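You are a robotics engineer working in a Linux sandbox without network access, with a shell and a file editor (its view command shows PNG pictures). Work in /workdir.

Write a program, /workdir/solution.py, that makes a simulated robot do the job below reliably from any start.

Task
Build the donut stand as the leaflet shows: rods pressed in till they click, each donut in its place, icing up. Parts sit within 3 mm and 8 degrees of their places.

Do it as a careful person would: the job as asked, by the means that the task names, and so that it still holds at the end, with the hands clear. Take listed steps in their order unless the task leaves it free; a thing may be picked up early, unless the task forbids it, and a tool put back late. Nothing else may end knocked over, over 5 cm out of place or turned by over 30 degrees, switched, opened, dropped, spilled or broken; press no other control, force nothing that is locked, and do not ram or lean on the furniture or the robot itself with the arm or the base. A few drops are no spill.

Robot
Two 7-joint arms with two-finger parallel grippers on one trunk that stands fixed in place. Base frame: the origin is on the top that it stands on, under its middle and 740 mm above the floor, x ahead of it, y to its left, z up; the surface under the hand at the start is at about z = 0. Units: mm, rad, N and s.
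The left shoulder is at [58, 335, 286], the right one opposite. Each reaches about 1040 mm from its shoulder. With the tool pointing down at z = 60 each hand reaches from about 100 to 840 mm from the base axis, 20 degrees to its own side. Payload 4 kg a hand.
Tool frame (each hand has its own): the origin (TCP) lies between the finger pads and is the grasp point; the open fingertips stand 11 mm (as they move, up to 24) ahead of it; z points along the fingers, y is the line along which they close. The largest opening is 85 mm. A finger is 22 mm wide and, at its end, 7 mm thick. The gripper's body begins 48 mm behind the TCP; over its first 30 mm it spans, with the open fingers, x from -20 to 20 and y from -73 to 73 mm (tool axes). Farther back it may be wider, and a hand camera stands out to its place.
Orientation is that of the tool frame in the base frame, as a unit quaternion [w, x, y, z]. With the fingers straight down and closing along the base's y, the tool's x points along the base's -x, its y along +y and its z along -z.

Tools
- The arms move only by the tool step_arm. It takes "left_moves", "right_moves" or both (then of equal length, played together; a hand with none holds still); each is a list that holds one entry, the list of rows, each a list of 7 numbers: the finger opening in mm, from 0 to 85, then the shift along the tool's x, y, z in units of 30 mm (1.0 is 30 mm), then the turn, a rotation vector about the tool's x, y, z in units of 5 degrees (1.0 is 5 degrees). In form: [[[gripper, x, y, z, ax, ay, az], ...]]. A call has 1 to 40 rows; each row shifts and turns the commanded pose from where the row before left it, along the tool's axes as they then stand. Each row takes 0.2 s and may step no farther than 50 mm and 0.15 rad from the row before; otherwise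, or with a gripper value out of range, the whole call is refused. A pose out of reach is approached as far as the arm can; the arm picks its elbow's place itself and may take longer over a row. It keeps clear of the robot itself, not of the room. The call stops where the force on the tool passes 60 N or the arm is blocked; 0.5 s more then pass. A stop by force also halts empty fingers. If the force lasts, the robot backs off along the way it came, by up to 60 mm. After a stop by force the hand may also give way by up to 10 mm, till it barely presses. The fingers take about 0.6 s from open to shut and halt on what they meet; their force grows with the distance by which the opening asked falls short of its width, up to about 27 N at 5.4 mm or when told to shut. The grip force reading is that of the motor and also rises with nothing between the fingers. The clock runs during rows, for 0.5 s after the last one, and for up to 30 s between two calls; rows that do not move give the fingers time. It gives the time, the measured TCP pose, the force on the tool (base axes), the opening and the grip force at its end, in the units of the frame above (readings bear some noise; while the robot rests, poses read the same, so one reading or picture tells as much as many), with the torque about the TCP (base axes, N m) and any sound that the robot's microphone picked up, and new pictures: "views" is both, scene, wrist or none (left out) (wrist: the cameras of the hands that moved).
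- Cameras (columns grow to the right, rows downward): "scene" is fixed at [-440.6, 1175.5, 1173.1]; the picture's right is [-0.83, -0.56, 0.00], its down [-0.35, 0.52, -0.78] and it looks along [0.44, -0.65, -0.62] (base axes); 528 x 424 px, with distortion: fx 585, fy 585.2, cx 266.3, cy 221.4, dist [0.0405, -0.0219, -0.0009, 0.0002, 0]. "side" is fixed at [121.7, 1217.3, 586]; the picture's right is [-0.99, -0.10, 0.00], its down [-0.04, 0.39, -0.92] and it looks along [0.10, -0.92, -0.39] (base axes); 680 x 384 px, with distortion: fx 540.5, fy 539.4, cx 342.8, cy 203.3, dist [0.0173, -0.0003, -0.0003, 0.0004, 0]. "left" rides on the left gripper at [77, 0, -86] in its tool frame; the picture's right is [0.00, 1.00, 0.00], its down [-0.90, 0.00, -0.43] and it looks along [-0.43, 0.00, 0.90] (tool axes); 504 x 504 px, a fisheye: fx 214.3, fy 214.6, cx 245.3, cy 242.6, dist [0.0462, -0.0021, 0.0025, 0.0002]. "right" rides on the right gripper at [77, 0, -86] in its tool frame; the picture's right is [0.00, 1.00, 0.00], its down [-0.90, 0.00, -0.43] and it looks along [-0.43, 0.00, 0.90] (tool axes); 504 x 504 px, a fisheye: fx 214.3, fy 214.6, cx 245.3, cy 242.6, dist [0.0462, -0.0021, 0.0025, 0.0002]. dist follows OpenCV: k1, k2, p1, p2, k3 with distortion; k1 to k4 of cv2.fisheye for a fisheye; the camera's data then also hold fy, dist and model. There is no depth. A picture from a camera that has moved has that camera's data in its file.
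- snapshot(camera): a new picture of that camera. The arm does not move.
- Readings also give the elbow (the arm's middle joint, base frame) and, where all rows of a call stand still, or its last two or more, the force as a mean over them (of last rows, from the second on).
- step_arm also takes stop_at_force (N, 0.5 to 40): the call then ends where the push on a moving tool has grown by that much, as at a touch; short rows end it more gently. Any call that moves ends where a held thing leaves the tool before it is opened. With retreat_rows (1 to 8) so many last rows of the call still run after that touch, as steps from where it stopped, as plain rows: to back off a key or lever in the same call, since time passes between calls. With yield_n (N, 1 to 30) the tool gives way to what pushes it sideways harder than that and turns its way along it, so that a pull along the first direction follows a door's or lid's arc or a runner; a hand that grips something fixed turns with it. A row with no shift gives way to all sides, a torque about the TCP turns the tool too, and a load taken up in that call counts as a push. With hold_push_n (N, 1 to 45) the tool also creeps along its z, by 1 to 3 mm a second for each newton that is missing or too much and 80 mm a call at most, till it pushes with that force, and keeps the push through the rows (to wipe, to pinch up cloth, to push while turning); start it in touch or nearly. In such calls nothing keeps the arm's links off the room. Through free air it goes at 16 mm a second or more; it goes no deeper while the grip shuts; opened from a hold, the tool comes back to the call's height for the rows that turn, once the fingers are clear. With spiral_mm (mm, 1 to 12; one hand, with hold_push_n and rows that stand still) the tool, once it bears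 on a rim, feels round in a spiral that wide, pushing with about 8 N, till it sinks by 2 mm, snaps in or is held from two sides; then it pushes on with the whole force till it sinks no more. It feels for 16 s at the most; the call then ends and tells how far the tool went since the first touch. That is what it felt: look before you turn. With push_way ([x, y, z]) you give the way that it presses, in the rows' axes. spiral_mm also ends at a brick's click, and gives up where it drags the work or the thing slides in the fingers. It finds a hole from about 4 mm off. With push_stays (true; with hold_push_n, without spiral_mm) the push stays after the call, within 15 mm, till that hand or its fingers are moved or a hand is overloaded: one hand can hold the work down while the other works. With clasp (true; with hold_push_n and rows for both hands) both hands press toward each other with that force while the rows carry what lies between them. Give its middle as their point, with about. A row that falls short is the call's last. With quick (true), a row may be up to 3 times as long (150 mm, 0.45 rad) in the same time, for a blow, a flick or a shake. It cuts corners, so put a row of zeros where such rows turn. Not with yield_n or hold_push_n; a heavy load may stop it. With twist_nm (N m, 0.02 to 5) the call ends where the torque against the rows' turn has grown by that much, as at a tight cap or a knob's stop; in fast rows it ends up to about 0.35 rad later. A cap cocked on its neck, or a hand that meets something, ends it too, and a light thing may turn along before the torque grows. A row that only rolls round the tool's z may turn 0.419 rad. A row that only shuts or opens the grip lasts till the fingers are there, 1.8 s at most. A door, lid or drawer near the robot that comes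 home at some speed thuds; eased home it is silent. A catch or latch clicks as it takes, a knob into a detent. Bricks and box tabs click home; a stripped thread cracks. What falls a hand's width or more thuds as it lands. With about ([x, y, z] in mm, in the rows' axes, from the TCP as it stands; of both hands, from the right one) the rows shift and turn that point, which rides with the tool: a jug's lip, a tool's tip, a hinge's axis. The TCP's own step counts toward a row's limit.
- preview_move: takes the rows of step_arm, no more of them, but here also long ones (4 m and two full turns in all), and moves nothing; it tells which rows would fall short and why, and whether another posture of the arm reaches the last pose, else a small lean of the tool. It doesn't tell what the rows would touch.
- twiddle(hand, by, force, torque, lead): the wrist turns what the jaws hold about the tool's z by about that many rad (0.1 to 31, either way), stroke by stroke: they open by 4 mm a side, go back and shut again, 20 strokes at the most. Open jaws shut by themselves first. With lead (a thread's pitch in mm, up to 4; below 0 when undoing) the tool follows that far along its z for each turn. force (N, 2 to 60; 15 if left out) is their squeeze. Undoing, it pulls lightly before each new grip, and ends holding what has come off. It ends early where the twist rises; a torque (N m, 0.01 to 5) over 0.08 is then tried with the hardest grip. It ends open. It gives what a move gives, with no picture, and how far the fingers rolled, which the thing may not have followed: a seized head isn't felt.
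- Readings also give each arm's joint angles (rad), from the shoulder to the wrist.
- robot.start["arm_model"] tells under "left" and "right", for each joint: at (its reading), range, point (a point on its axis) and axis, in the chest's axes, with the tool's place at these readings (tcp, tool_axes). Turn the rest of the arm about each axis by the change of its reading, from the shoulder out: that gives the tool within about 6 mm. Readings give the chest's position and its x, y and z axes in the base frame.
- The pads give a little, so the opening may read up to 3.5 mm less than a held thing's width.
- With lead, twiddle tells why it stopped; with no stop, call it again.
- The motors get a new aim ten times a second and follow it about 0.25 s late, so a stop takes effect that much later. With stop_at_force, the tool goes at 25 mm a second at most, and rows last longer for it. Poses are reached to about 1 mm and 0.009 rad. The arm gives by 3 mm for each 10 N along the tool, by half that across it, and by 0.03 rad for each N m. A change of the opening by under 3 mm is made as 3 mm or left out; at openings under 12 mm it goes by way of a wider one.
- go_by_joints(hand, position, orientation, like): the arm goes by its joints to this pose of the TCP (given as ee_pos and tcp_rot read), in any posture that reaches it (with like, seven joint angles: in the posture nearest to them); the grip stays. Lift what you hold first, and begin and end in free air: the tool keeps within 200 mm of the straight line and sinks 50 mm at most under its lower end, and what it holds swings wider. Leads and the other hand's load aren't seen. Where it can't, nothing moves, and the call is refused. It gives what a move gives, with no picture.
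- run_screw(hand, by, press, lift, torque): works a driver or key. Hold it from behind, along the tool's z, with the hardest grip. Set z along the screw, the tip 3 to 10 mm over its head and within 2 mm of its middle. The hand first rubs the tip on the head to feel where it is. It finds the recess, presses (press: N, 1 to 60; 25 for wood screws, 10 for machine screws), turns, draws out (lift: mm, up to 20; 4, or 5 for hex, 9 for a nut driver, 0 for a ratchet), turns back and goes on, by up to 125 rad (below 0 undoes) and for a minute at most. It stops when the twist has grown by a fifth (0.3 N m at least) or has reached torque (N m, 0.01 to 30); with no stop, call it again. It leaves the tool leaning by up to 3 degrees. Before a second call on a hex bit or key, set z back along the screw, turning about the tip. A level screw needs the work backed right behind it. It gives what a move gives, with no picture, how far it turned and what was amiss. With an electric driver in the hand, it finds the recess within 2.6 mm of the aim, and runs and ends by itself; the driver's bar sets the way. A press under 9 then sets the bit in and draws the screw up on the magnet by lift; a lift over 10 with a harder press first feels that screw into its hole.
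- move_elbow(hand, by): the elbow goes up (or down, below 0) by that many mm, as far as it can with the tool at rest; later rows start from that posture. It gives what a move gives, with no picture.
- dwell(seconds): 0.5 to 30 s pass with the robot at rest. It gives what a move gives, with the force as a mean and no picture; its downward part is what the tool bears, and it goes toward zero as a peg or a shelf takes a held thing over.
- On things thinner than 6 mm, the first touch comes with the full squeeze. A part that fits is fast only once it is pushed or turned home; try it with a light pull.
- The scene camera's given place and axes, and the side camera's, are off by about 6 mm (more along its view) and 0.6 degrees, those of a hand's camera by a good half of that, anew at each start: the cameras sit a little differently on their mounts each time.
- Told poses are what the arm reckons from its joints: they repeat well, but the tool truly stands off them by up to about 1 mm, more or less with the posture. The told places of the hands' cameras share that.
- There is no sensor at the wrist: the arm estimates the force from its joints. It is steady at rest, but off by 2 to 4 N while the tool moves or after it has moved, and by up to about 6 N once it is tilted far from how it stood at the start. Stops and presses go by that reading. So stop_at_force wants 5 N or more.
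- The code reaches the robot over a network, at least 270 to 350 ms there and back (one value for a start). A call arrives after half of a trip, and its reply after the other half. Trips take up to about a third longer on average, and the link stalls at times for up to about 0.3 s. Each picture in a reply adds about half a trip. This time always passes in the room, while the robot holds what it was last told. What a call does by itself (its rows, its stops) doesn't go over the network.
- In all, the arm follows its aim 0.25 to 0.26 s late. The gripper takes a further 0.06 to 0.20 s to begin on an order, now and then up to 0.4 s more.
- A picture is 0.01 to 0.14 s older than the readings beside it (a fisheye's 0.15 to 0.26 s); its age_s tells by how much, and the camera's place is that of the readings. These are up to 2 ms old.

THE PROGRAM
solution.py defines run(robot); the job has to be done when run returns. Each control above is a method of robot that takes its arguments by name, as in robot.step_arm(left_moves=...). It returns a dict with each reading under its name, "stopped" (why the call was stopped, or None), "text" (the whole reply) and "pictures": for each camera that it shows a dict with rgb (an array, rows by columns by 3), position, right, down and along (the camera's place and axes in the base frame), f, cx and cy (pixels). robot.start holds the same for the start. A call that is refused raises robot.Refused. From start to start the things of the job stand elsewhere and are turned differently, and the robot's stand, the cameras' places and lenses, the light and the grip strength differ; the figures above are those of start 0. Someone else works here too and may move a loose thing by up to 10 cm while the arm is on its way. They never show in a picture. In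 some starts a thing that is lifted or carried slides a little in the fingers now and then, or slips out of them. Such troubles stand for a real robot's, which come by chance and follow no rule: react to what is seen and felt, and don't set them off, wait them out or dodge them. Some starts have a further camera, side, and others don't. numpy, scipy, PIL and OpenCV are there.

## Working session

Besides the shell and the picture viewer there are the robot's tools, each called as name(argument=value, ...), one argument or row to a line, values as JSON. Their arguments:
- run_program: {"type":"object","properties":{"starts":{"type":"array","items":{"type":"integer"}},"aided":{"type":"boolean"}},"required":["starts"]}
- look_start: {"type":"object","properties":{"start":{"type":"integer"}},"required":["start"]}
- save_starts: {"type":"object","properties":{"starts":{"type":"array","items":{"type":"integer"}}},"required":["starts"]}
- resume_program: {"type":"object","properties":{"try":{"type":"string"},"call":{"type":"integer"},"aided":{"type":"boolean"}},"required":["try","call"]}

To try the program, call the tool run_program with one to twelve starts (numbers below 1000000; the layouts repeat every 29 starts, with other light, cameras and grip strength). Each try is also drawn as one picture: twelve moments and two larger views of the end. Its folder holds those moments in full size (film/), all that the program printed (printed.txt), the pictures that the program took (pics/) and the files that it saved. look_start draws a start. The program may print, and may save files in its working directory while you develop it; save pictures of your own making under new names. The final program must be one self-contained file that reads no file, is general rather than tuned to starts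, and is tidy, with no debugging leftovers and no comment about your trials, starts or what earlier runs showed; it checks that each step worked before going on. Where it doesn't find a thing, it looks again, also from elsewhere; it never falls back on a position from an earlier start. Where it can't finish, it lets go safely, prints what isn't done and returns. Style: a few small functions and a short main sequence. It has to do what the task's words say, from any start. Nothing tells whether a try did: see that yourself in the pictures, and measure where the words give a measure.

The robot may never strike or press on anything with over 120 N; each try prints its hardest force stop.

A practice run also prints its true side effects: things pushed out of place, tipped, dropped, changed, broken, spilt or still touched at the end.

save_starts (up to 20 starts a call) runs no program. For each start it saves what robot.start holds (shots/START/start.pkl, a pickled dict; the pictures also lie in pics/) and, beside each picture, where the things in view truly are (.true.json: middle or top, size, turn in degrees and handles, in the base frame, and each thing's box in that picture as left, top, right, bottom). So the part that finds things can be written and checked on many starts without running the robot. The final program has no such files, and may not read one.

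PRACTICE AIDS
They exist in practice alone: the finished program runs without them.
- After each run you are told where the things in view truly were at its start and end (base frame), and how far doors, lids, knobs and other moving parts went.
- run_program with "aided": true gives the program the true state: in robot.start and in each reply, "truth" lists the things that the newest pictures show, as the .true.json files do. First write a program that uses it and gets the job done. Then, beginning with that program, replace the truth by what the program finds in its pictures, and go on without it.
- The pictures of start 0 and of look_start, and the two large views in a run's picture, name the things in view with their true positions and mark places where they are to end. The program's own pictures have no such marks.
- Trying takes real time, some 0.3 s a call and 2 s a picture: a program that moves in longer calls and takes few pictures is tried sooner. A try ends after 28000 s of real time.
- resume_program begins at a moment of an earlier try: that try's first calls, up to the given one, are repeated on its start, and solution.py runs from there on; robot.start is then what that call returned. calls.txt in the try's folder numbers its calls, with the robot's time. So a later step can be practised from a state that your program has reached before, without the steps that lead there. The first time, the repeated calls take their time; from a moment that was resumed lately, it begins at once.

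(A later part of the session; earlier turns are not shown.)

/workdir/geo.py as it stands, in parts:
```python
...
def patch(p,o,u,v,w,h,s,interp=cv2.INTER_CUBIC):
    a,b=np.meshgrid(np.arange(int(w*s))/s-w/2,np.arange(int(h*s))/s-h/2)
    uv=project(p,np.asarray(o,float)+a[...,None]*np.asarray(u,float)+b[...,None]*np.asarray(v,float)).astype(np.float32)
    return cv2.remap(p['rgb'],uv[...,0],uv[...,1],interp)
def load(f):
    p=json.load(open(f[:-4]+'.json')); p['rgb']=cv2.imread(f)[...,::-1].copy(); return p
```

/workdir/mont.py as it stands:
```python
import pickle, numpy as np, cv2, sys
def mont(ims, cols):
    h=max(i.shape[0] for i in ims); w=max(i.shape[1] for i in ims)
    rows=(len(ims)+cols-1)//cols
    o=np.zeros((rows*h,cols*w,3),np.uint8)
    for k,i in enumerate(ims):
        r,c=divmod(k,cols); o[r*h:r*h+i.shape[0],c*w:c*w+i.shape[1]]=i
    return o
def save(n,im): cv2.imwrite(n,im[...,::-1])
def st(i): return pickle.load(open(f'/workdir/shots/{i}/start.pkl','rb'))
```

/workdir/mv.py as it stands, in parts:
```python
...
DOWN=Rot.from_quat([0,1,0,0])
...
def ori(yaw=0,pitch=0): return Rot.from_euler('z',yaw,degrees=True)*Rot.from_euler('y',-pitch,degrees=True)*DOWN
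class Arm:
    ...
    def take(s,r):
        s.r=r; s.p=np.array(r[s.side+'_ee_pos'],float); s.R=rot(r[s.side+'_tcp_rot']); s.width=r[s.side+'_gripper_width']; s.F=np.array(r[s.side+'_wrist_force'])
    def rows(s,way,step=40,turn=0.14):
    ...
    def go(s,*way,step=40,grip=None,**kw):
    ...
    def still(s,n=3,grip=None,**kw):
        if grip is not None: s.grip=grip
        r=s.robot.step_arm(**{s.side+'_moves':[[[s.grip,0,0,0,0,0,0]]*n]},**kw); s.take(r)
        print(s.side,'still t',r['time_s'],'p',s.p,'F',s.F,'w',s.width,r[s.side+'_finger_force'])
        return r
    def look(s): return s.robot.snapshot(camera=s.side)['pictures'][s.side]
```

View /workdir/v/a.png

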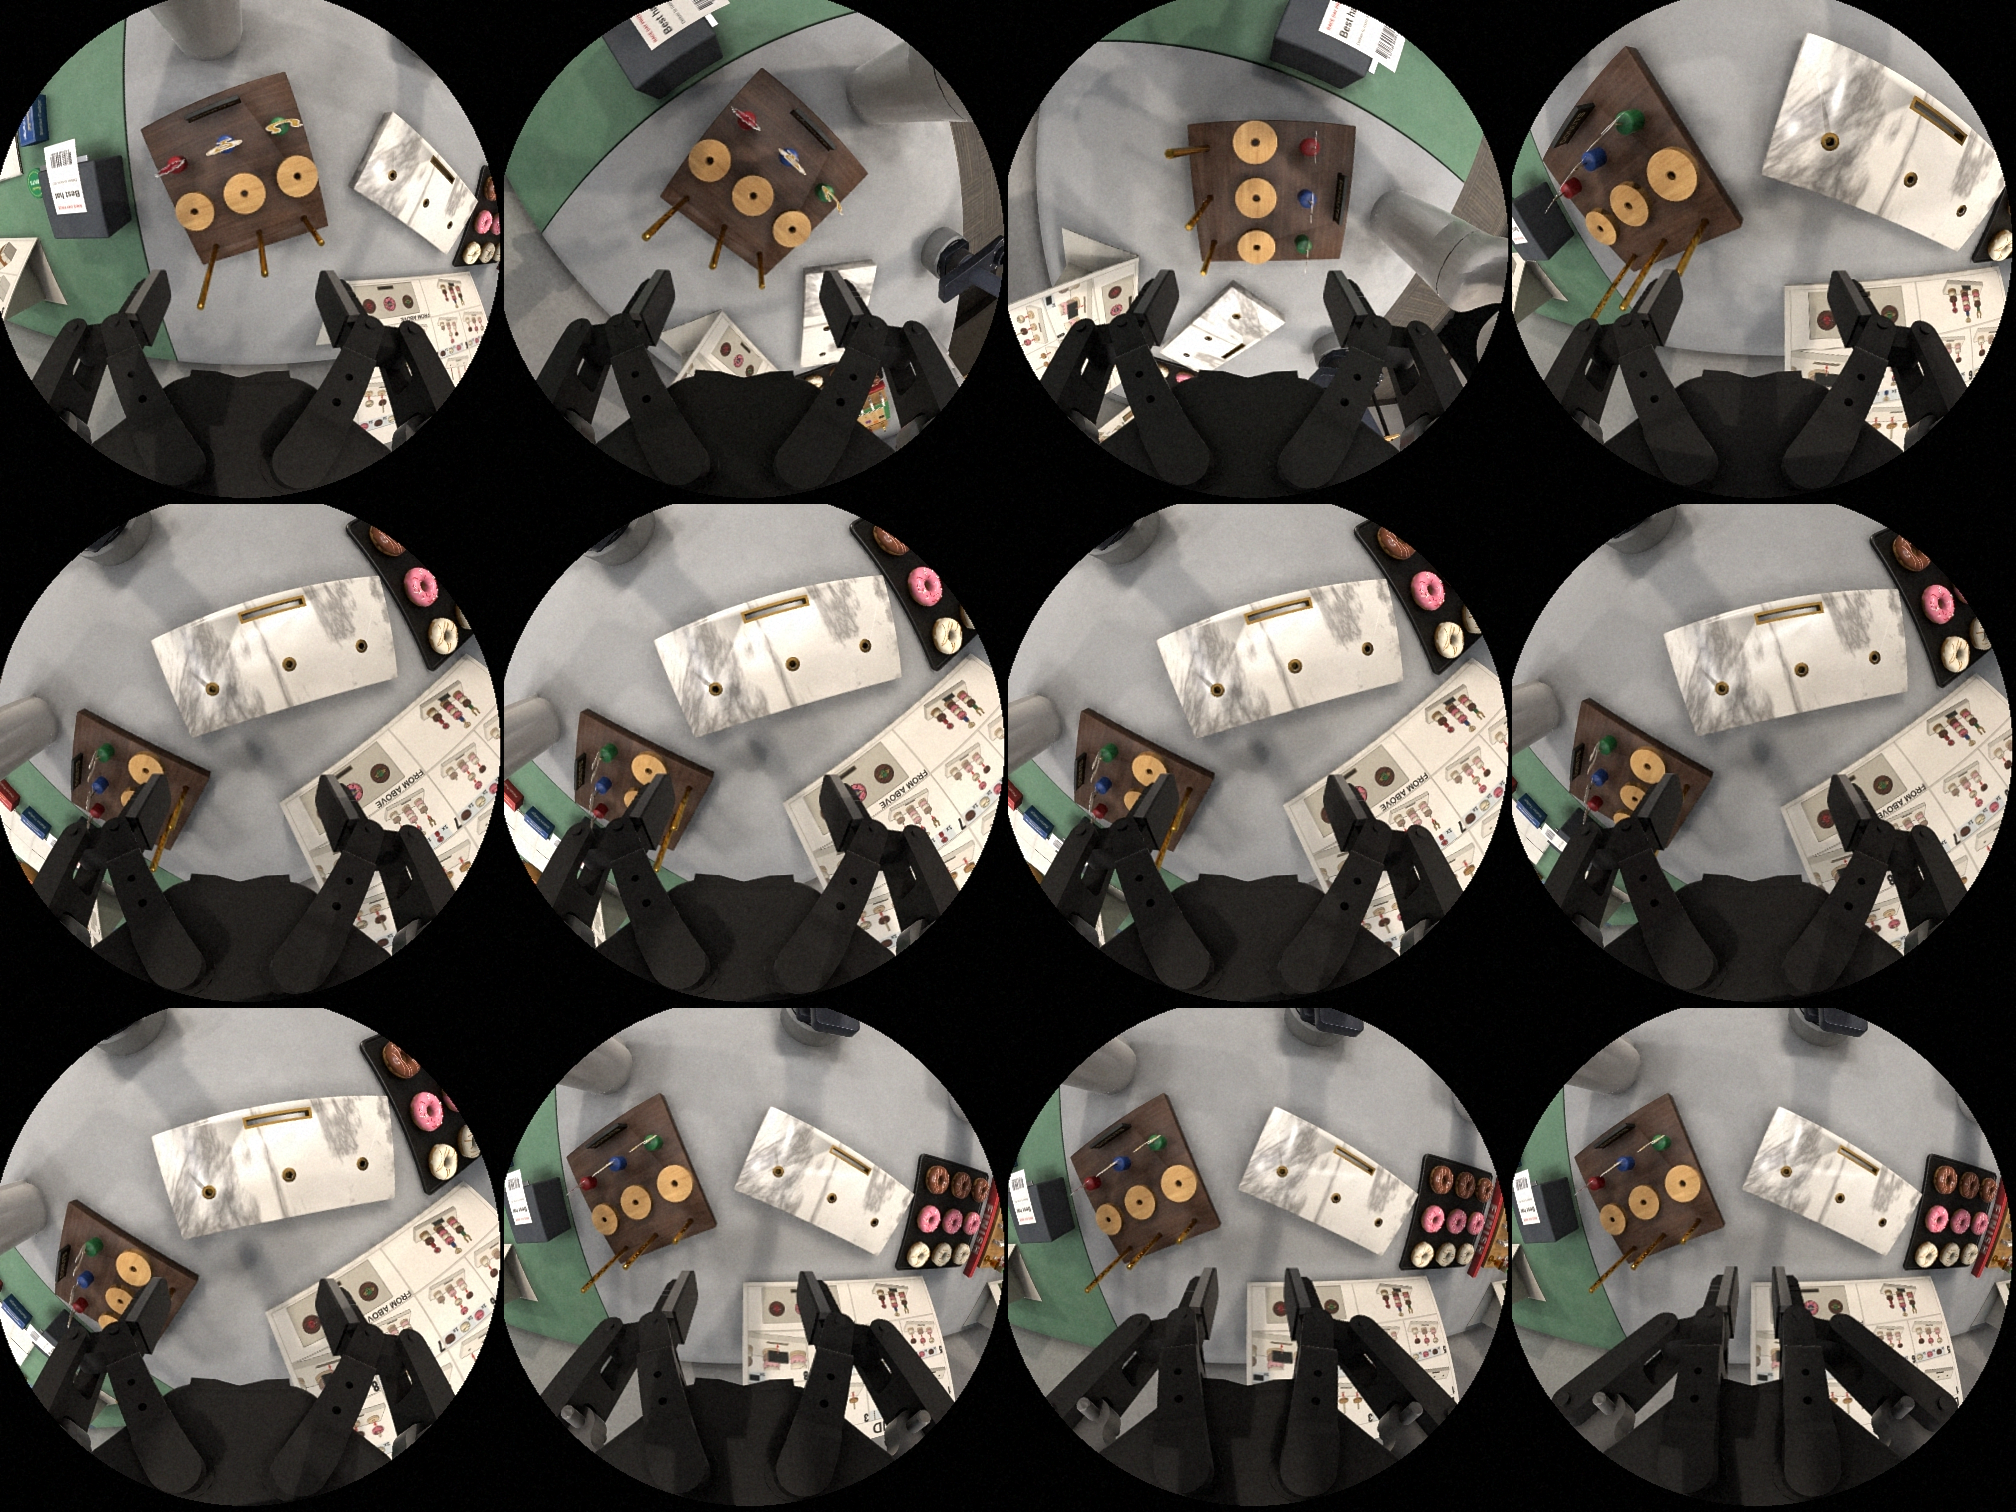

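```bash
cd /workdir
cat mv.py > solution.py; cat >> solution.py <<'E'
def run(robot):
    L=Arm(robot,'left'); R=Arm(robot,'right')
    L.go(((350,450,350),DOWN))
    def short(r): print('   |',' | '.join(l for l in r['text'].split('\n') if not any(k in l for k in ('left_','chest','ee_pos','tcp_rot','wrist_force','ft_torque','gripper_width','finger_force','time_s'))), r['stopped'])
    short(R.go(((300,-280,230),ori(0))))
    short(R.go(((300,-280,230),ori(60))))
    short(R.go(((300,-280,230),ori(120))))
    short(R.go(((300,-280,230),ori(180))))
    short(R.go(((300,-100,230),ori(60))))
    r=robot.preview_move(right_moves=[R.rows([((300,-100,230),ori(-70))],1000,10)]); print(r)
    r=robot.preview_move(right_moves=[R.rows([((170,-300,230),ori(60)),((170,-300,30),ori(60))],50,10)]); print(r)
    short(R.go(((300,-100,230),ori(-70))))
    short(R.go(((300,-100,230),ori(-70))))
    q=ori(-70).as_quat()
    r=robot.go_by_joints(hand='right',position=[300,-100,230],orientation=[q[3],*q[:3]]); short(r); R.take(r); print(R.p,r['time_s'])
    short(R.go(((300,-100,230),ori(-120))))
    # drift of repeated zero rows and small steps
    for k in range(4): R.still(1)
    p=R.p.copy()
    for k in range(4): R.go((p+[0.5*(k+1),0,0],None))
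    for k in range(4): R.go((p,ori(-120)))
    print([k for k in r])
E
```

```text
(no output)
```

run_program(
  starts=[0],
)

```text
start 0: the program ran to its end; ended at 43 s after 24 calls; force stops 0; side effects: none; picture: runs/005_start0/film.png
truly, at the start (base frame, mm): marble base middle [279.0, 38.0, 12.0], turned -113.0 degrees; oak disc middle [269.0, -210.0, 26.0], turned -70.0 degrees; strawberry ring donut middle [320.0, 414.0, 18.0], turned -129.0 degrees; vanilla ring donut middle [399.0, 414.0, 18.0], turned -82.0 degrees; chocolate ring donut middle [241.0, 414.0, 18.0], turned -35.0 degrees; horseshoe finial middle [205.0, -238.0, 52.0], turned -70.0 degrees; oak disc middle [294.0, -281.0, 26.0], turned -70.0 degrees; chocolate ring donut middle [241.0, 335.0, 18.0], turned 153.0 degrees; strawberry ring donut middle [320.0, 335.0, 18.0], turned -160.0 degrees; vanilla ring donut middle [399.0, 335.0, 18.0], turned -113.0 degrees; strawberry ring donut middle [320.0, 256.0, 18.0], turned -66.0 degrees; trophy finial middle [228.0, -304.0, 51.0], turned -70.0 degrees; oak disc middle [319.0, -351.0, 26.0], turned -70.0 degrees; vanilla ring donut middle [399.0, 256.0, 18.0], turned 122.0 degrees; chocolate ring donut middle [241.0, 256.0, 18.0], turned 169.0 degrees; rose finial middle [252.0, -370.0, 51.0], turned -70.0 degrees
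truly, at the end (base frame, mm): marble base middle [279.0, 38.0, 12.0], turned -113.0 degrees; oak disc middle [269.0, -210.0, 26.0], turned -70.0 degrees; strawberry ring donut middle [320.0, 414.0, 18.0], turned -129.0 degrees; vanilla ring donut middle [399.0, 414.0, 18.0], turned -82.0 degrees; chocolate ring donut middle [241.0, 414.0, 18.0], turned -35.0 degrees; horseshoe finial middle [205.0, -238.0, 52.0], turned -70.0 degrees; oak disc middle [294.0, -281.0, 26.0], turned -70.0 degrees; chocolate ring donut middle [241.0, 335.0, 18.0], turned 153.0 degrees; strawberry ring donut middle [320.0, 335.0, 18.0], turned -160.0 degrees; vanilla ring donut middle [399.0, 335.0, 18.0], turned -113.0 degrees; strawberry ring donut middle [320.0, 256.0, 18.0], turned -66.0 degrees; trophy finial middle [228.0, -304.0, 51.0], turned -70.0 degrees; oak disc middle [319.0, -351.0, 26.0], turned -70.0 degrees; vanilla ring donut middle [399.0, 256.0, 18.0], turned 122.0 degrees; chocolate ring donut middle [241.0, 256.0, 18.0], turned 169.0 degrees; rose finial middle [252.0, -370.0, 51.0], turned -70.0 degrees
231.6] err [-0.7 -0.4  1.6] ang [-0.23 -0.12 -0.21] F [-0.2  0.5  1.1] w 85.2 0.0
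   | right_joint angles: [2.796, -0.433, 1.707, 1.99, 0.478, 1.14, 0.627] | right_elbow: [225.1, -376.1, 670.1] | right joints allow a turn about the tool's z of: [4.014, -3.142] None
right t 22.9 p [ 300.4 -100.   229.1] err [ 0.4  0.  -0.9] ang [0.23 0.12 0.52] F [-1.1 -0.4  1.4] w 85.2 0.0
   | right_joint angles: [2.791, -0.443, 1.703, 1.993, 0.483, 1.133, 0.637] | right_elbow: [228.0, -377.9, 669.0] | right joints allow a turn about the tool's z of: [4.014, -3.142] None
   | right_joint angles: [1.302, 0.159, 0.621, 1.981, -0.103, 1.031, 1.286] | right_elbow: [85.1, -264.0, 701.0] None
[ 300.1 -100.   229.9] 27.7
right t 30.0 p [299.8 -99.9 230.3] err [-0.2  0.1  0.3] ang [0.18 0.37 0.1 ] F [-1.1 -0.7  1.1] w 85.2 0.1
   | right_joint angles: [1.36, 0.168, 0.703, 1.977, -0.133, 1.044, 0.454] | right_elbow: [82.0, -259.0, 699.9] | right joints allow a turn about the tool's z of: [4.712, -2.618] None
right still t 31.0 p [ 300.  -100.   230.4] F [-1.1 -0.7  1. ] w 85.2 0.1
right still t 32.1 p [300.  -99.9 230.3] F [-1.1 -0.7  1. ] w 85.2 0.1
right still t 33.1 p [ 300.  -100.   230.3] F [-1.  -0.7  1. ] w 85.2 0.2
right still t 34.2 p [ 300.  -100.   230.3] F [-1.  -0.7  1. ] w 85.2 0.0
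right t 35.2 p [ 300.  -100.   230.3] err [-0.5  0.   0. ] ang None F [-1.1 -0.6  1. ] w 85.2 0.1
right t 36.2 p [ 301.6 -100.5  230.4] err [ 0.6 -0.5  0.1] ang None F [-0.6 -2.  -0.1] w 85.2 0.1
right t 37.3 p [ 301.6 -100.4  230.4] err [ 0.1 -0.4  0.1] ang None F [-0.6 -2.  -0.1] w 85.2 0.2
right t 38.3 p [301.7 -98.8 230.4] err [-0.3  1.2  0.1] ang None F [-0.3 -2.   0.2] w 85.2 0.0
right t 39.4 p [299.7 -99.9 229.3] err [-0.3  0.1 -1. ] ang [ 0.07 -0.36 -0.25] F [ 1.3 -0.8  0.8] w 85.2 0.1
right t 40.4 p [ 300.2 -100.7  230.7] err [ 0.2 -0.7  0.4] ang [-0.21  0.14 -0.25] F [ 1.  -0.5  0.8] w 85.2 0.0
right t 41.5 p [299.8 -99.8 230.6] err [-0.2  0.2  0.3] ang [-0.16  0.04  0.26] F [ 0.1 -0.7  0.6] w 85.2 0.1
right t 42.5 p [ 300.5 -100.4  229.7] err [ 0.5 -0.4 -0.6] ang [ 0.41 -0.03  0.26] F [0.7 0.4 0.7] w 85.2 0.0
['stopped', 'text', 'time_s', 'left_ee_pos', 'left_tcp_rot', 'left_wrist_force', 'left_ft_torque', 'left_gripper_width', 'left_finger_force', 'left_joint angles', 'left_elbow', 'right_ee_pos', 'right_tcp_rot', 'right_wrist_force', 'right_ft_torque', 'right_gripper_width', 'right_finger_force', 'right_joint angles', 'right_elbow', 'chest position', 'chest axes', 'pictures']
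```

```bash
cd /workdir; cat $(ls -d runs/* | tail -1)/printed.txt | cut -c1-900
```

```text
left t 2.5 p [349.4 450.3 350.1] err [-0.6  0.3  0.1] ang [-0.11 -0.34 -0.11] F [ 0.2 -1.  -0.3] w 85.2 0.1
right t 4.6 p [ 300.4 -281.   230.3] err [ 0.4 -1.   0.3] ang [ 0.11 -0.34 -0.11] F [-0.7  0.2  0.3] w 85.2 0.0
   | right_joint angles: [-0.258, -0.049, -0.428, 2.171, -0.024, 1.009, 2.985] | right_elbow: [36.1, -329.9, 705.9] | right joints allow a turn about the tool's z of: [5.934, 0.0] None
right t 11.2 p [ 300.1 -279.8  229.7] err [ 0.1  0.2 -0.3] ang [-0.16  0.04  0.26] F [-1.1 -0.7 -2.4] w 85.2 0.1
   | right_joint angles: [2.168, -0.871, 1.066, 2.204, 0.737, 1.489, 2.812] | right_elbow: [246.1, -588.1, 561.0] | right joints allow a turn about the tool's z of: [6.283, -0.698] None
right t 13.5 p [ 299.6 -278.7  229.7] err [-0.4  1.3 -0.3] ang [  0.1   -0.06 -10.88] F [-0.7 -1.4  2. ] w 85.2 0.1
   | right_joint angles: [2.608, -1.33, 0.698, 2.199, 0.782, 2.049, 3.063] | right_elbow: [415.0, -531.1, 390.0] | right hand out of reach, approached as far as the arm can: row 7 (row 7: joint 6, 7 at its end (1 is at the shoulder); short by 1.0 mm and 0.052 rad) | right joints allow a turn about the tool's z of: [6.283, 0.0] None
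right t 14.5 p [ 297.9 -278.7  229.7] err [-2.1  1.3 -0.3] ang [  0.12  -0.12 -70.46] F [-0.5 -0.7  2. ] w 85.2 0.0
   | right_joint angles: [2.611, -1.326, 0.696, 2.203, 0.777, 2.046, 3.065] | right_elbow: [415.0, -529.9, 392.0] | right hand out of reach, approached as far as the arm can: row 1 (row 1: joint 6, 7 at its end (1 is at the shoulder); short by 1.0 mm and 0.122 rad) | right joints allow a turn about the tool's z of: [6.283, 0.0] None
right t 16.9 p [301.1 -99.2 229.1] err [ 1.1  0.8 -0.9] ang [-0.13  0.45 -0.25] F [-1.  -0.7  0.2] w 85.2 0.1
   | right_joint angles: [2.918, -0.981, 1.237, 1.981, 0.895, 1.6, 2.316] | right_elbow: [400.0, -397.0, 525.0] | right joints allow a turn about the tool's z of: [6.283, -0.873] None
{'stopped': None, 'text': 'every row is in reach', 'every row is in reach': '', 'pictures': {}}
{'stopped': None, 'text': "right hand would fall short: row 4, 5, 7, 8, 9 (row 4: the arm would meet the robot's body; short by 24.0 mm and 0.0 rad; no clear posture reaches the last pose from here; it does with the tool turned by [-0.454, 0.262, 0.0] rad about the base axes)", 'right hand would fall short': "row 4, 5, 7, 8, 9 (row 4: the arm would meet the robot's body; short by 24.0 mm and 0.0 rad; no clear posture reaches the last pose from here; it does with the tool turned by [-0.454, 0.262, 0.0] rad about the base axes)", 'pictures': {}}
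right t 21.9 p [ 299.3 -100.4  231.6] err [-0.7 -0.4  1.6] ang [-0.23 -0.12 -0.21] F [-0.2  0.5  1.1] w 85.2 0.0
   | right_joint angles: [2.796, -0.433, 1.707, 1.99, 0.478, 1.14, 0.627] | right_elbow: [225.1, -376.1, 670.1] | right joints allow a turn about the tool's z of: [4.014, -3.142] None
right t 22.9 p [ 300.4 -100.   229.1] err [ 0.4  0.  -0.9] ang [0.23 0.12 0.52] F [-1.1 -0.4  1.4] w 85.2 0.0
   | right_joint angles: [2.791, -0.443, 1.703, 1.993, 0.483, 1.133, 0.637] | right_elbow: [228.0, -377.9, 669.0] | right joints allow a turn about the tool's z of: [4.014, -3.142] None
   | right_joint angles: [1.302, 0.159, 0.621, 1.981, -0.103, 1.031, 1.286] | right_elbow: [85.1, -264.0, 701.0] None
[ 300.1 -100.   229.9] 27.7
right t 30.0 p [299.8 -99.9 230.3] err [-0.2  0.1  0.3] ang [0.18 0.37 0.1 ] F [-1.1 -0.7  1.1] w 85.2 0.1
   | right_joint angles: [1.36, 0.168, 0.703, 1.977, -0.133, 1.044, 0.454] | right_elbow: [82.0, -259.0, 699.9] | right joints allow a turn about the tool's z of: [4.712, -2.618] None
right still t 31.0 p [ 300.  -100.   230.4] F [-1.1 -0.7  1. ] w 85.2 0.1
right still t 32.1 p [300.  -99.9 230.3] F [-1.1 -0.7  1. ] w 85.2 0.1
right still t 33.1 p [ 300.  -100.   230.3] F [-1.  -0.7  1. ] w 85.2 0.2
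right still t 34.2 p [ 300.  -100.   230.3] F [-1.  -0.7  1. ] w 85.2 0.0
right t 35.2 p [ 300.  -100.   230.3] err [-0.5  0.   0. ] ang None F [-1.1 -0.6  1. ] w 85.2 0.1
right t 36.2 p [ 301.6 -100.5  230.4] err [ 0.6 -0.5  0.1] ang None F [-0.6 -2.  -0.1] w 85.2 0.1
right t 37.3 p [ 301.6 -100.4  230.4] err [ 0.1 -0.4  0.1] ang None F [-0.6 -2.  -0.1] w 85.2 0.2
right t 38.3 p [301.7 -98.8 230.4] err [-0.3  1.2  0.1] ang None F [-0.3 -2.   0.2] w 85.2 0.0
right t 39.4 p [299.7 -99.9 229.3] err [-0.3  0.1 -1. ] ang [ 0.07 -0.36 -0.25] F [ 1.3 -0.8  0.8] w 85.2 0.1
right t 40.4 p [ 300.2 -100.7  230.7] err [ 0.2 -0.7  0.4] ang [-0.21  0.14 -0.25] F [ 1.  -0.5  0.8] w 85.2 0.0
right t 41.5 p [299.8 -99.8 230.6] err [-0.2  0.2  0.3] ang [-0.16  0.04  0.26] F [ 0.1 -0.7  0.6] w 85.2 0.1
right t 42.5 p [ 300.5 -100.4  229.7] err [ 0.5 -0.4 -0.6] ang [ 0.41 -0.03  0.26] F [0.7 0.4 0.7] w 85.2 0.0
['stopped', 'text', 'time_s', 'left_ee_pos', 'left_tcp_rot', 'left_wrist_force', 'left_ft_torque', 'left_gripper_width', 'left_finger_force', 'left_joint angles', 'left_elbow', 'right_ee_pos', 'right_tcp_rot', 'right_wrist_force', 'right_ft_torque', 'right_gripper_width', 'right_finger_force', 'right_joint angles', 'right_elbow', 'chest position', 'chest axes', 'pictures']
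```

```bash
cd /workdir; python3 -c "
from geo import *; from mont import *
import glob
d='runs/004_start0/pics/'
a=np.radians(-70); u=np.array([np.cos(a),np.sin(a),0]); v=np.array([-np.sin(a),np.cos(a),0])
ims=[]
for n in ('005','009','012','018'):
    p=load(d+n+'_right.png')
    im=patch(p,[294,-281,20]-v*30,u,-v,260,280,3.5)
    ims.append(im)
save('v/a.png',mont(ims,2))
"
```

```text
(no output)
```

View /workdir/v/a.png

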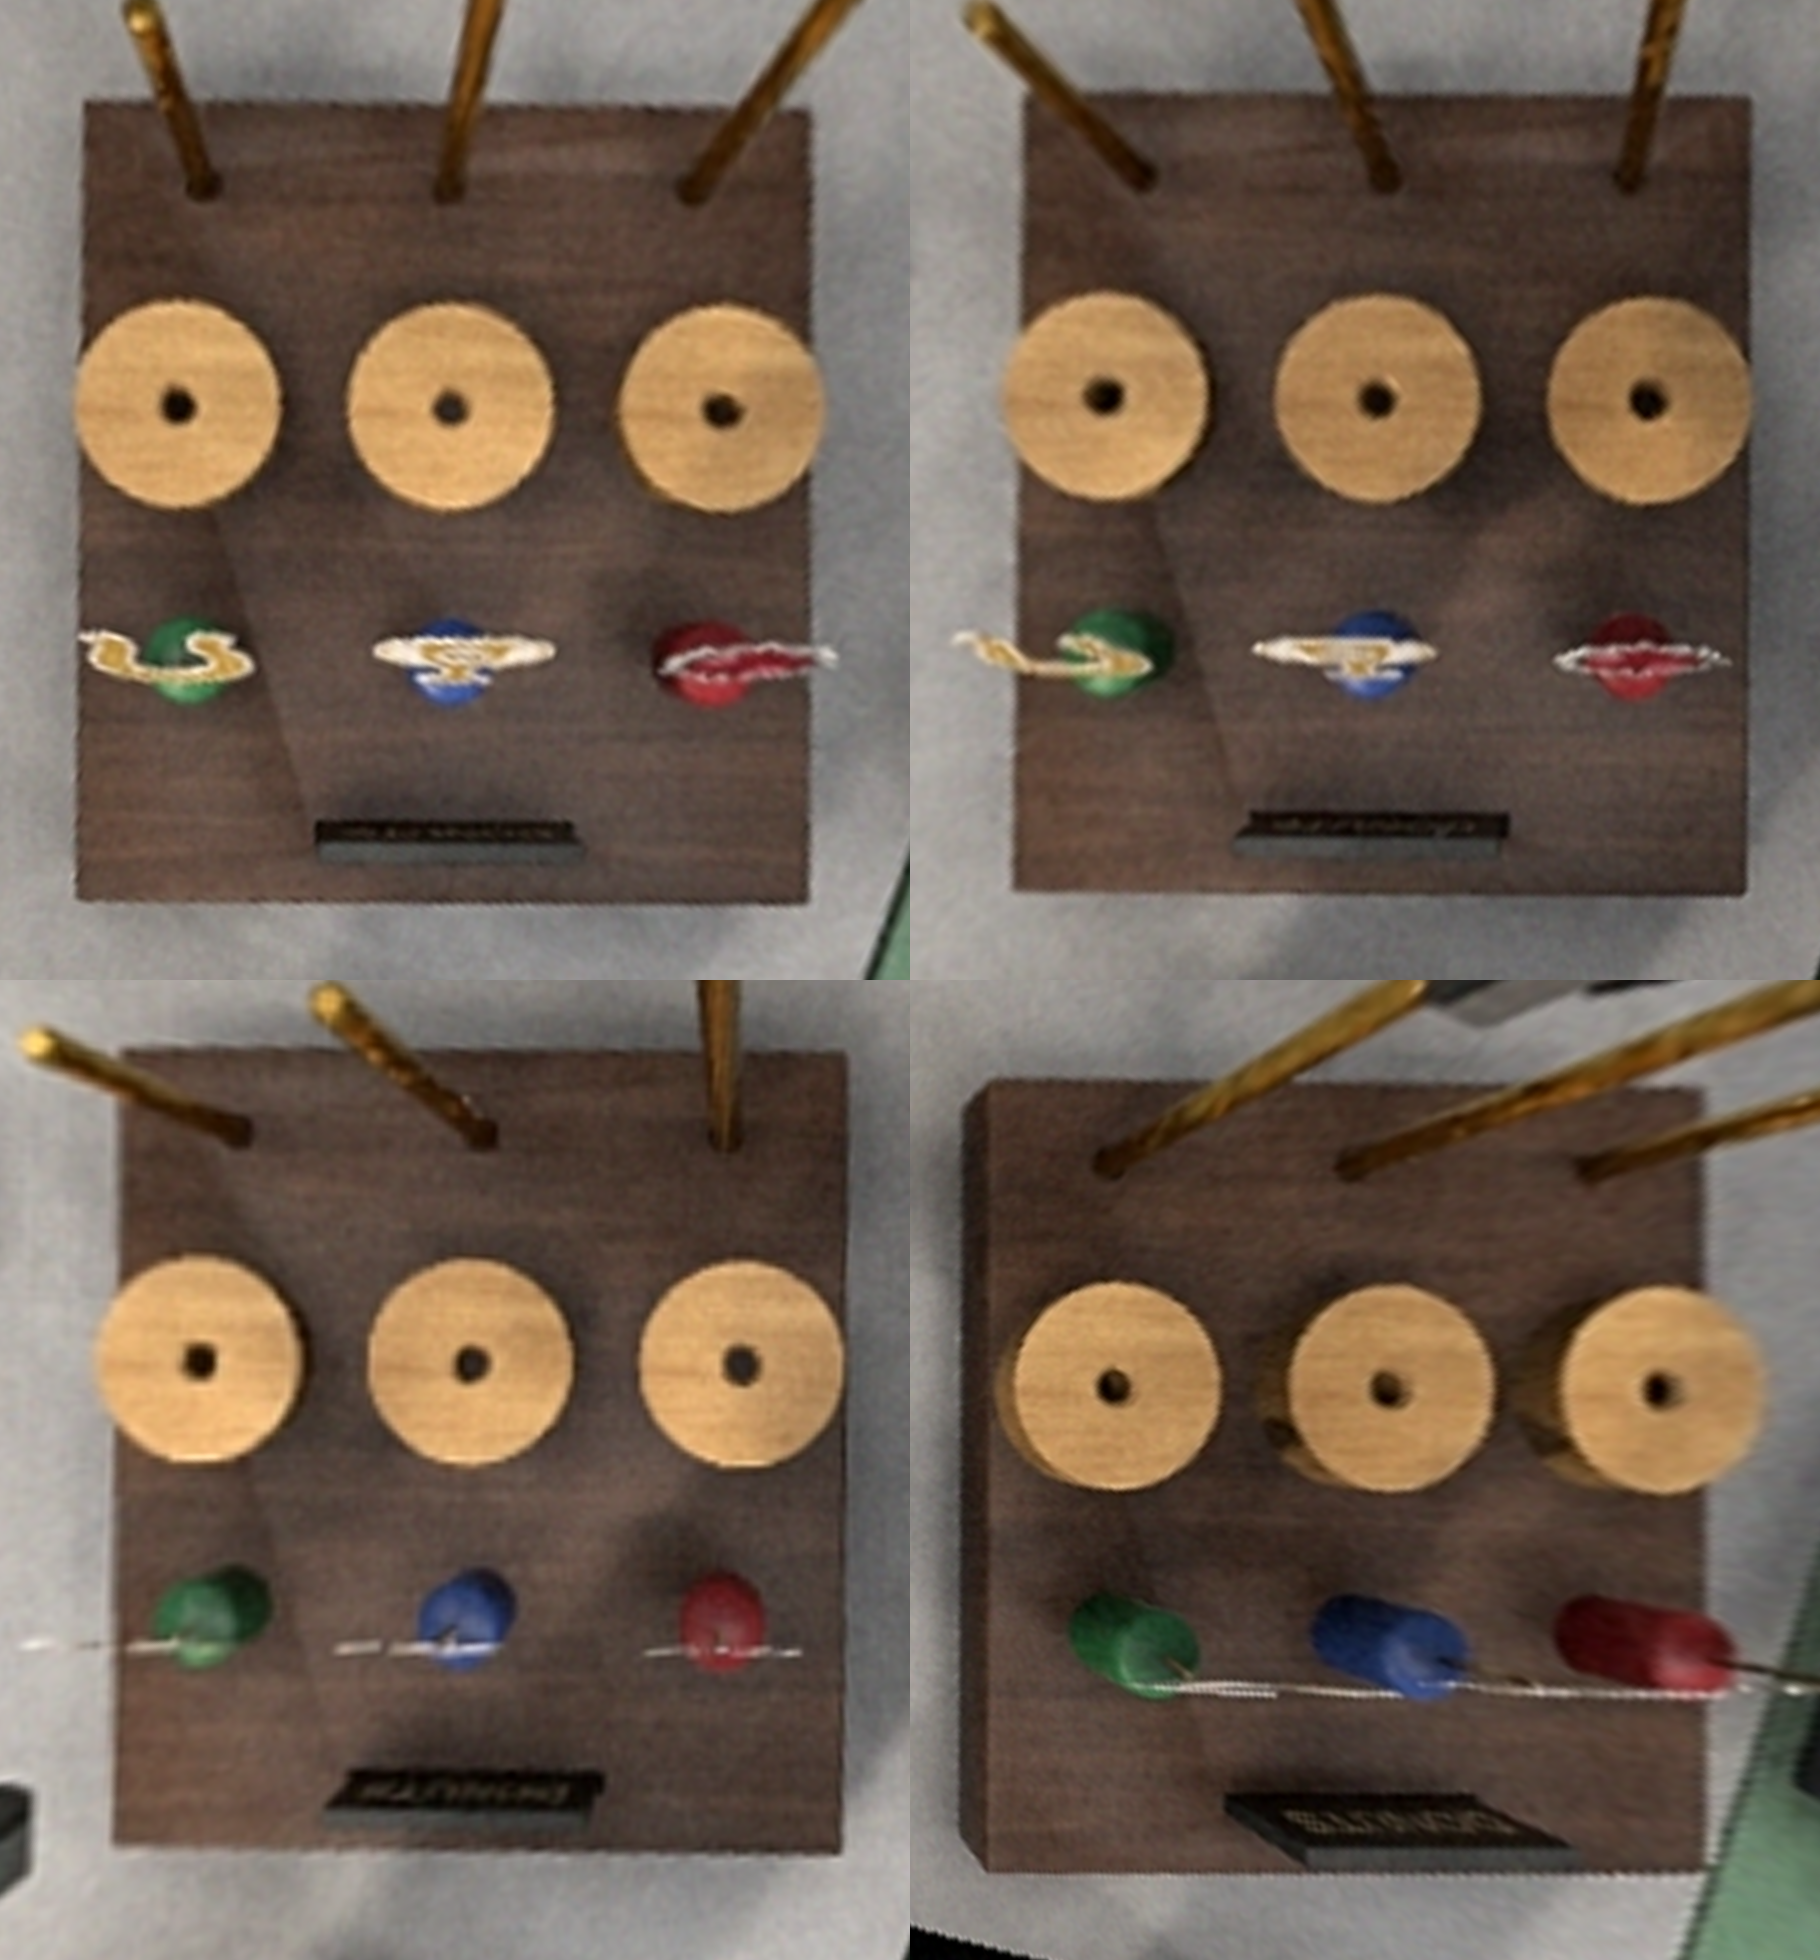

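```bash
cd /workdir
cat mv.py > solution.py; cat >> solution.py <<'E'
import time
def run(robot):
    L=Arm(robot,'left'); R=Arm(robot,'right')
    def jgo(A,p,O,like=None):
        q=O.as_quat(); t=time.time()
        try: r=robot.go_by_joints(hand=A.side,position=[float(x) for x in p],orientation=[q[3],*q[:3]],**({'like':like} if like else {}))
        except robot.Refused as e: print('REFUSED',e); return
        A.take(r); print('J',A.side,r['time_s'],A.p,r[A.side+'_joint angles'],r[A.side+'_elbow'],round(time.time()-t,1))
    def shot(A,p,O,tag):
        r=A.go((p,O)); A.still(1); t=time.time(); A.look(); print('SHOT',tag,r[A.side+'_joint angles'],'out of reach' in r['text'],round(time.time()-t,1))
    jgo(L,(200,650,350),ori(-120),[-1.1,0.2,0,1.9,0,1.0,0])
    jgo(R,(300,-50,300),ori(-130),[0.85,0.2,0,1.9,0,1.0,0])
    for yaw,pitch,z in ((-130,0,150),(-60,0,100),(-20,0,150),(-100,-35,120),(-170,-35,100),(-200,0,100),(-250,0,150),(-200,15,120),(-130,0,60)):
        shot(R,(279,38,z),ori(yaw,pitch),'base')
    R.go(((300,-50,260),ori(-130)))
    shot(R,(330,-280,230),ori(-160),'rack')
    shot(R,(400,-240,200),ori(-160,25),'rack')
    shot(R,(430,-260,130),ori(-160,30),'rack')
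    R.go(((430,-260,260),ori(-160,0)))
    shot(R,(260,-300,200),ori(-100,-40),'rack')
    jgo(R,(400,-150,300),ori(-180),[0.5,0.2,0,1.9,0,1.0,0])
    jgo(L,(380,200,330),ori(-90,50))
    shot(L,(380,30,330),ori(-90,62),'hand')
    R.still(5,grip=20); L.look()
    R.go(((400,-150,300),ori(-90))); L.look()
    R.still(5,grip=56); L.look()
    R.still(5,grip=85); L.look()
    robot.snapshot(camera='side')
    for k in range(10):
        r=robot.step_arm(right_moves=[[[85,0.25/30,0,0,0,0,0]]]); print('tiny',r['right_ee_pos'],r['right_tcp_rot'])
    for k in range(4):
        r=robot.step_arm(right_moves=[[[85,0,0,0.5,0,0,0]]*2]); print('down',r['right_ee_pos'],r['right_tcp_rot'])
        r=robot.step_arm(right_moves=[[[85,0,0,-0.5,0,0,0]]*2]); print('up',r['right_ee_pos'],r['right_tcp_rot'])
    for k in range(3):
        r=robot.step_arm(right_moves=[[[85,0,0,0.1,0,0,0]]*10]); print('slow down',r['right_ee_pos'],r['right_tcp_rot'])
        r=robot.step_arm(right_moves=[[[85,0,0,-0.1,0,0,0]]*10]); print('slow up',r['right_ee_pos'],r['right_tcp_rot'])
E
```

```text
(no output)
```

run_program(
  starts=[0],
)

```text
start 0: the program ran to its end; ended at 139 s after 81 calls; force stops 0; side effects: none; picture: runs/006_start0/film.png
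truly, at the start (base frame, mm): marble base middle [279.0, 38.0, 12.0], turned -113.0 degrees; oak disc middle [269.0, -210.0, 26.0], turned -70.0 degrees; strawberry ring donut middle [320.0, 414.0, 18.0], turned -129.0 degrees; vanilla ring donut middle [399.0, 414.0, 18.0], turned -82.0 degrees; chocolate ring donut middle [241.0, 414.0, 18.0], turned -35.0 degrees; horseshoe finial middle [205.0, -238.0, 52.0], turned -70.0 degrees; oak disc middle [294.0, -281.0, 26.0], turned -70.0 degrees; chocolate ring donut middle [241.0, 335.0, 18.0], turned 153.0 degrees; strawberry ring donut middle [320.0, 335.0, 18.0], turned -160.0 degrees; vanilla ring donut middle [399.0, 335.0, 18.0], turned -113.0 degrees; strawberry ring donut middle [320.0, 256.0, 18.0], turned -66.0 degrees; trophy finial middle [228.0, -304.0, 51.0], turned -70.0 degrees; oak disc middle [319.0, -351.0, 26.0], turned -70.0 degrees; vanilla ring donut middle [399.0, 256.0, 18.0], turned 122.0 degrees; chocolate ring donut middle [241.0, 256.0, 18.0], turned 169.0 degrees; rose finial middle [252.0, -370.0, 51.0], turned -70.0 degrees
truly, at the end (base frame, mm): marble base middle [279.0, 38.0, 12.0], turned -113.0 degrees; oak disc middle [269.0, -210.0, 26.0], turned -70.0 degrees; strawberry ring donut middle [320.0, 414.0, 18.0], turned -129.0 degrees; vanilla ring donut middle [399.0, 414.0, 18.0], turned -82.0 degrees; chocolate ring donut middle [241.0, 414.0, 18.0], turned -35.0 degrees; horseshoe finial middle [205.0, -238.0, 52.0], turned -70.0 degrees; oak disc middle [294.0, -281.0, 26.0], turned -70.0 degrees; chocolate ring donut middle [241.0, 335.0, 18.0], turned 153.0 degrees; strawberry ring donut middle [320.0, 335.0, 18.0], turned -160.0 degrees; vanilla ring donut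 middle [399.0, 335.0, 18.0], turned -113.0 degrees; strawberry ring donut middle [320.0, 256.0, 18.0], turned -66.0 degrees; trophy finial middle [228.0, -304.0, 51.0], turned -70.0 degrees; oak disc middle [319.0, -351.0, 26.0], turned -70.0 degrees; vanilla ring donut middle [399.0, 256.0, 18.0], turned 122.0 degrees; chocolate ring donut middle [241.0, 256.0, 18.0], turned 169.0 degrees; rose finial middle [252.0, -370.0, 51.0], turned -70.0 degrees
ng [ 0.04 -0.23  0.04] F [-1.  -1.6  0.5] w 85.2 0.0
right t 68.2 p [ 260.2 -300.7  200. ] err [ 0.2 -0.7  0. ] ang [ 0.16 -0.33 -0.04] F [-0.5  0.7  0.7] w 85.2 0.1
right still t 69.2 p [ 260.1 -300.3  200.4] F [-0.8  0.1  0.9] w 85.2 0.1
SHOT rack [-1.147, 1.763, -2.63, 2.409, -2.307, -1.667, 3.067] False 0.7
J right 80.7 [ 400.  -150.2  300.4] [0.723, 0.199, 0.297, 1.665, -0.061, 1.29, -0.412] [127.1, -277.9, 698.1] 5.0
J left 84.8 [379.5 199.5 330.3] [-0.262, 0.171, 0.072, 1.974, -0.829, 1.433, -0.929] [128.0, 354.1, 700.0] 2.0
left t 86.6 p [379.5  30.5 329.2] err [-0.5  0.5 -0.8] ang [-0.01  0.17 -0.19] F [-0.7  1.5  0.7] w 85.2 0.2
left still t 87.7 p [379.7  30.5 330.1] F [0.5 1.  1.4] w 85.2 0.0
SHOT hand [-0.024, 0.239, -0.122, 2.112, -1.241, 1.155, -0.887] False 0.7
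right still t 90.8 p [ 399.9 -150.2  300. ] F [-1.2 -0.5  0. ] w 20.4 0.1
right t 94.6 p [ 399.9 -150.   299.9] err [-0.1  0.  -0.1] ang [-0.16 -0.32 -0.08] F [ 0.8 -1.9  0.4] w 20.4 0.1
right still t 97.4 p [ 399.8 -149.9  299.6] F [ 0.9 -1.9  0.4] w 56.4 0.3
right still t 100.1 p [ 399.8 -149.9  299.6] F [ 0.8 -1.9  0.4] w 85.2 0.1
tiny [399.8, -149.9, 299.6] [0.002, 0.709, 0.705, 0.001]
tiny [399.8, -149.9, 299.6] [0.002, 0.709, 0.705, 0.001]
tiny [399.8, -149.9, 299.6] [0.002, 0.709, 0.705, 0.001]
tiny [399.8, -149.9, 299.6] [0.002, 0.709, 0.705, 0.001]
tiny [400.2, -148.4, 299.6] [0.002, 0.709, 0.705, 0.001]
tiny [400.2, -148.6, 299.6] [0.002, 0.709, 0.705, 0.001]
tiny [400.2, -148.6, 299.6] [0.002, 0.709, 0.705, 0.001]
tiny [400.2, -148.6, 299.6] [0.002, 0.709, 0.705, 0.001]
tiny [400.2, -148.6, 299.6] [0.002, 0.709, 0.705, 0.001]
tiny [400.2, -148.6, 299.6] [0.002, 0.709, 0.705, 0.001]
down [399.7, -148.0, 269.9] [0.002, 0.709, 0.705, 0.0]
up [399.8, -147.8, 299.9] [0.002, 0.709, 0.705, 0.001]
down [400.1, -147.7, 270.1] [0.002, 0.709, 0.705, 0.0]
up [399.7, -147.9, 300.2] [0.002, 0.709, 0.705, 0.001]
down [399.9, -147.7, 269.7] [0.002, 0.709, 0.705, 0.0]
up [399.8, -147.8, 300.1] [0.002, 0.709, 0.705, 0.001]
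down [400.0, -147.9, 269.7] [0.002, 0.709, 0.705, 0.0]
up [400.0, -147.9, 300.5] [0.002, 0.709, 0.705, 0.001]
slow down [400.2, -148.0, 269.8] [0.002, 0.709, 0.705, 0.001]
slow up [400.1, -148.0, 299.6] [0.002, 0.709, 0.705, 0.001]
slow down [400.0, -148.0, 269.5] [0.002, 0.709, 0.705, 0.001]
slow up [400.1, -148.0, 300.0] [0.002, 0.709, 0.705, 0.001]
slow down [400.1, -148.2, 270.1] [0.002, 0.709, 0.705, 0.001]
slow up [400.4, -148.2, 300.1] [0.002, 0.709, 0.705, 0.001]
```

```bash
cd /workdir; D=$(ls -d runs/* | tail -1); grep -E '^(J|SHOT|REF|STOP)' $D/printed.txt | cut -c1-300; ls $D/pics/*.png | xargs -n1 basename | tr '\n' ' '; python3 -c "
from geo import *; from mont import *
import glob
fs=sorted(glob.glob('$D/pics/*.png'))[4:]
ims=[load(f)['rgb'] for f in fs]
save('v/a.png',mont(ims[9:13]+ims[13:17],4))
"
```

```text
J left 7.9 [200.4 650.2 349.9] [-1.089, 0.093, 0.079, 1.623, -0.005, 1.429, 0.119] [72.8, 366.8, 705.1] 3.7
J right 16.1 [300.1 -49.9 300. ] [0.812, 0.166, -0.056, 1.7, 0.01, 1.278, 0.005] [111.9, -283.0, 701.0] 3.7
SHOT base [0.988, 0.466, -0.063, 1.806, 0.038, 0.873, -0.195] False 1.1
SHOT base [0.768, 0.586, -0.38, 1.855, 0.302, 0.756, 0.782] False 0.7
SHOT base [0.607, 0.55, -0.623, 1.789, 0.391, 0.93, 1.395] False 0.7
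SHOT base [0.218, 0.553, -0.768, 2.386, -0.232, -0.202, 0.831] False 0.9
SHOT base [1.096, 0.614, -0.475, 2.192, -1.716, -0.869, 0.604] False 0.9
SHOT base [0.531, 0.695, -0.757, 1.841, -2.531, -0.859, 1.196] False 0.8
SHOT base [0.63, 0.534, -0.585, 1.801, -2.775, -0.908, 0.541] False 0.7
SHOT base [0.284, 0.787, -0.937, 1.759, -2.705, -0.942, 1.454] False 0.8
SHOT base [0.422, 0.901, -0.997, 1.876, -2.187, -0.939, 2.133] False 0.7
SHOT rack [-1.047, 0.527, -1.705, 2.089, -2.576, -1.19, 2.578] False 0.7
SHOT rack [-0.353, 0.88, -1.21, 1.564, -2.55, -1.663, 2.534] False 0.7
SHOT rack [-0.307, 1.054, -1.107, 1.475, -2.456, -1.672, 2.592] False 0.7
SHOT rack [-1.147, 1.763, -2.63, 2.409, -2.307, -1.667, 3.067] False 0.7
J right 80.7 [ 400.  -150.2  300.4] [0.723, 0.199, 0.297, 1.665, -0.061, 1.29, -0.412] [127.1, -277.9, 698.1] 5.0
J left 84.8 [379.5 199.5 330.3] [-0.262, 0.171, 0.072, 1.974, -0.829, 1.433, -0.929] [128.0, 354.1, 700.0] 2.0
SHOT hand [-0.024, 0.239, -0.122, 2.112, -1.241, 1.155, -0.887] False 0.7
000_left.png 000_right.png 000_scene.png 000_side.png 007_right.png 011_right.png 014_right.png 018_right.png 022_right.png 025_right.png 029_right.png 032_right.png 036_right.png 041_right.png 045_right.png 048_right.png 053_right.png 060_left.png 062_left.png 065_left.png 067_left.png 070_left.png 071_side.png 
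```

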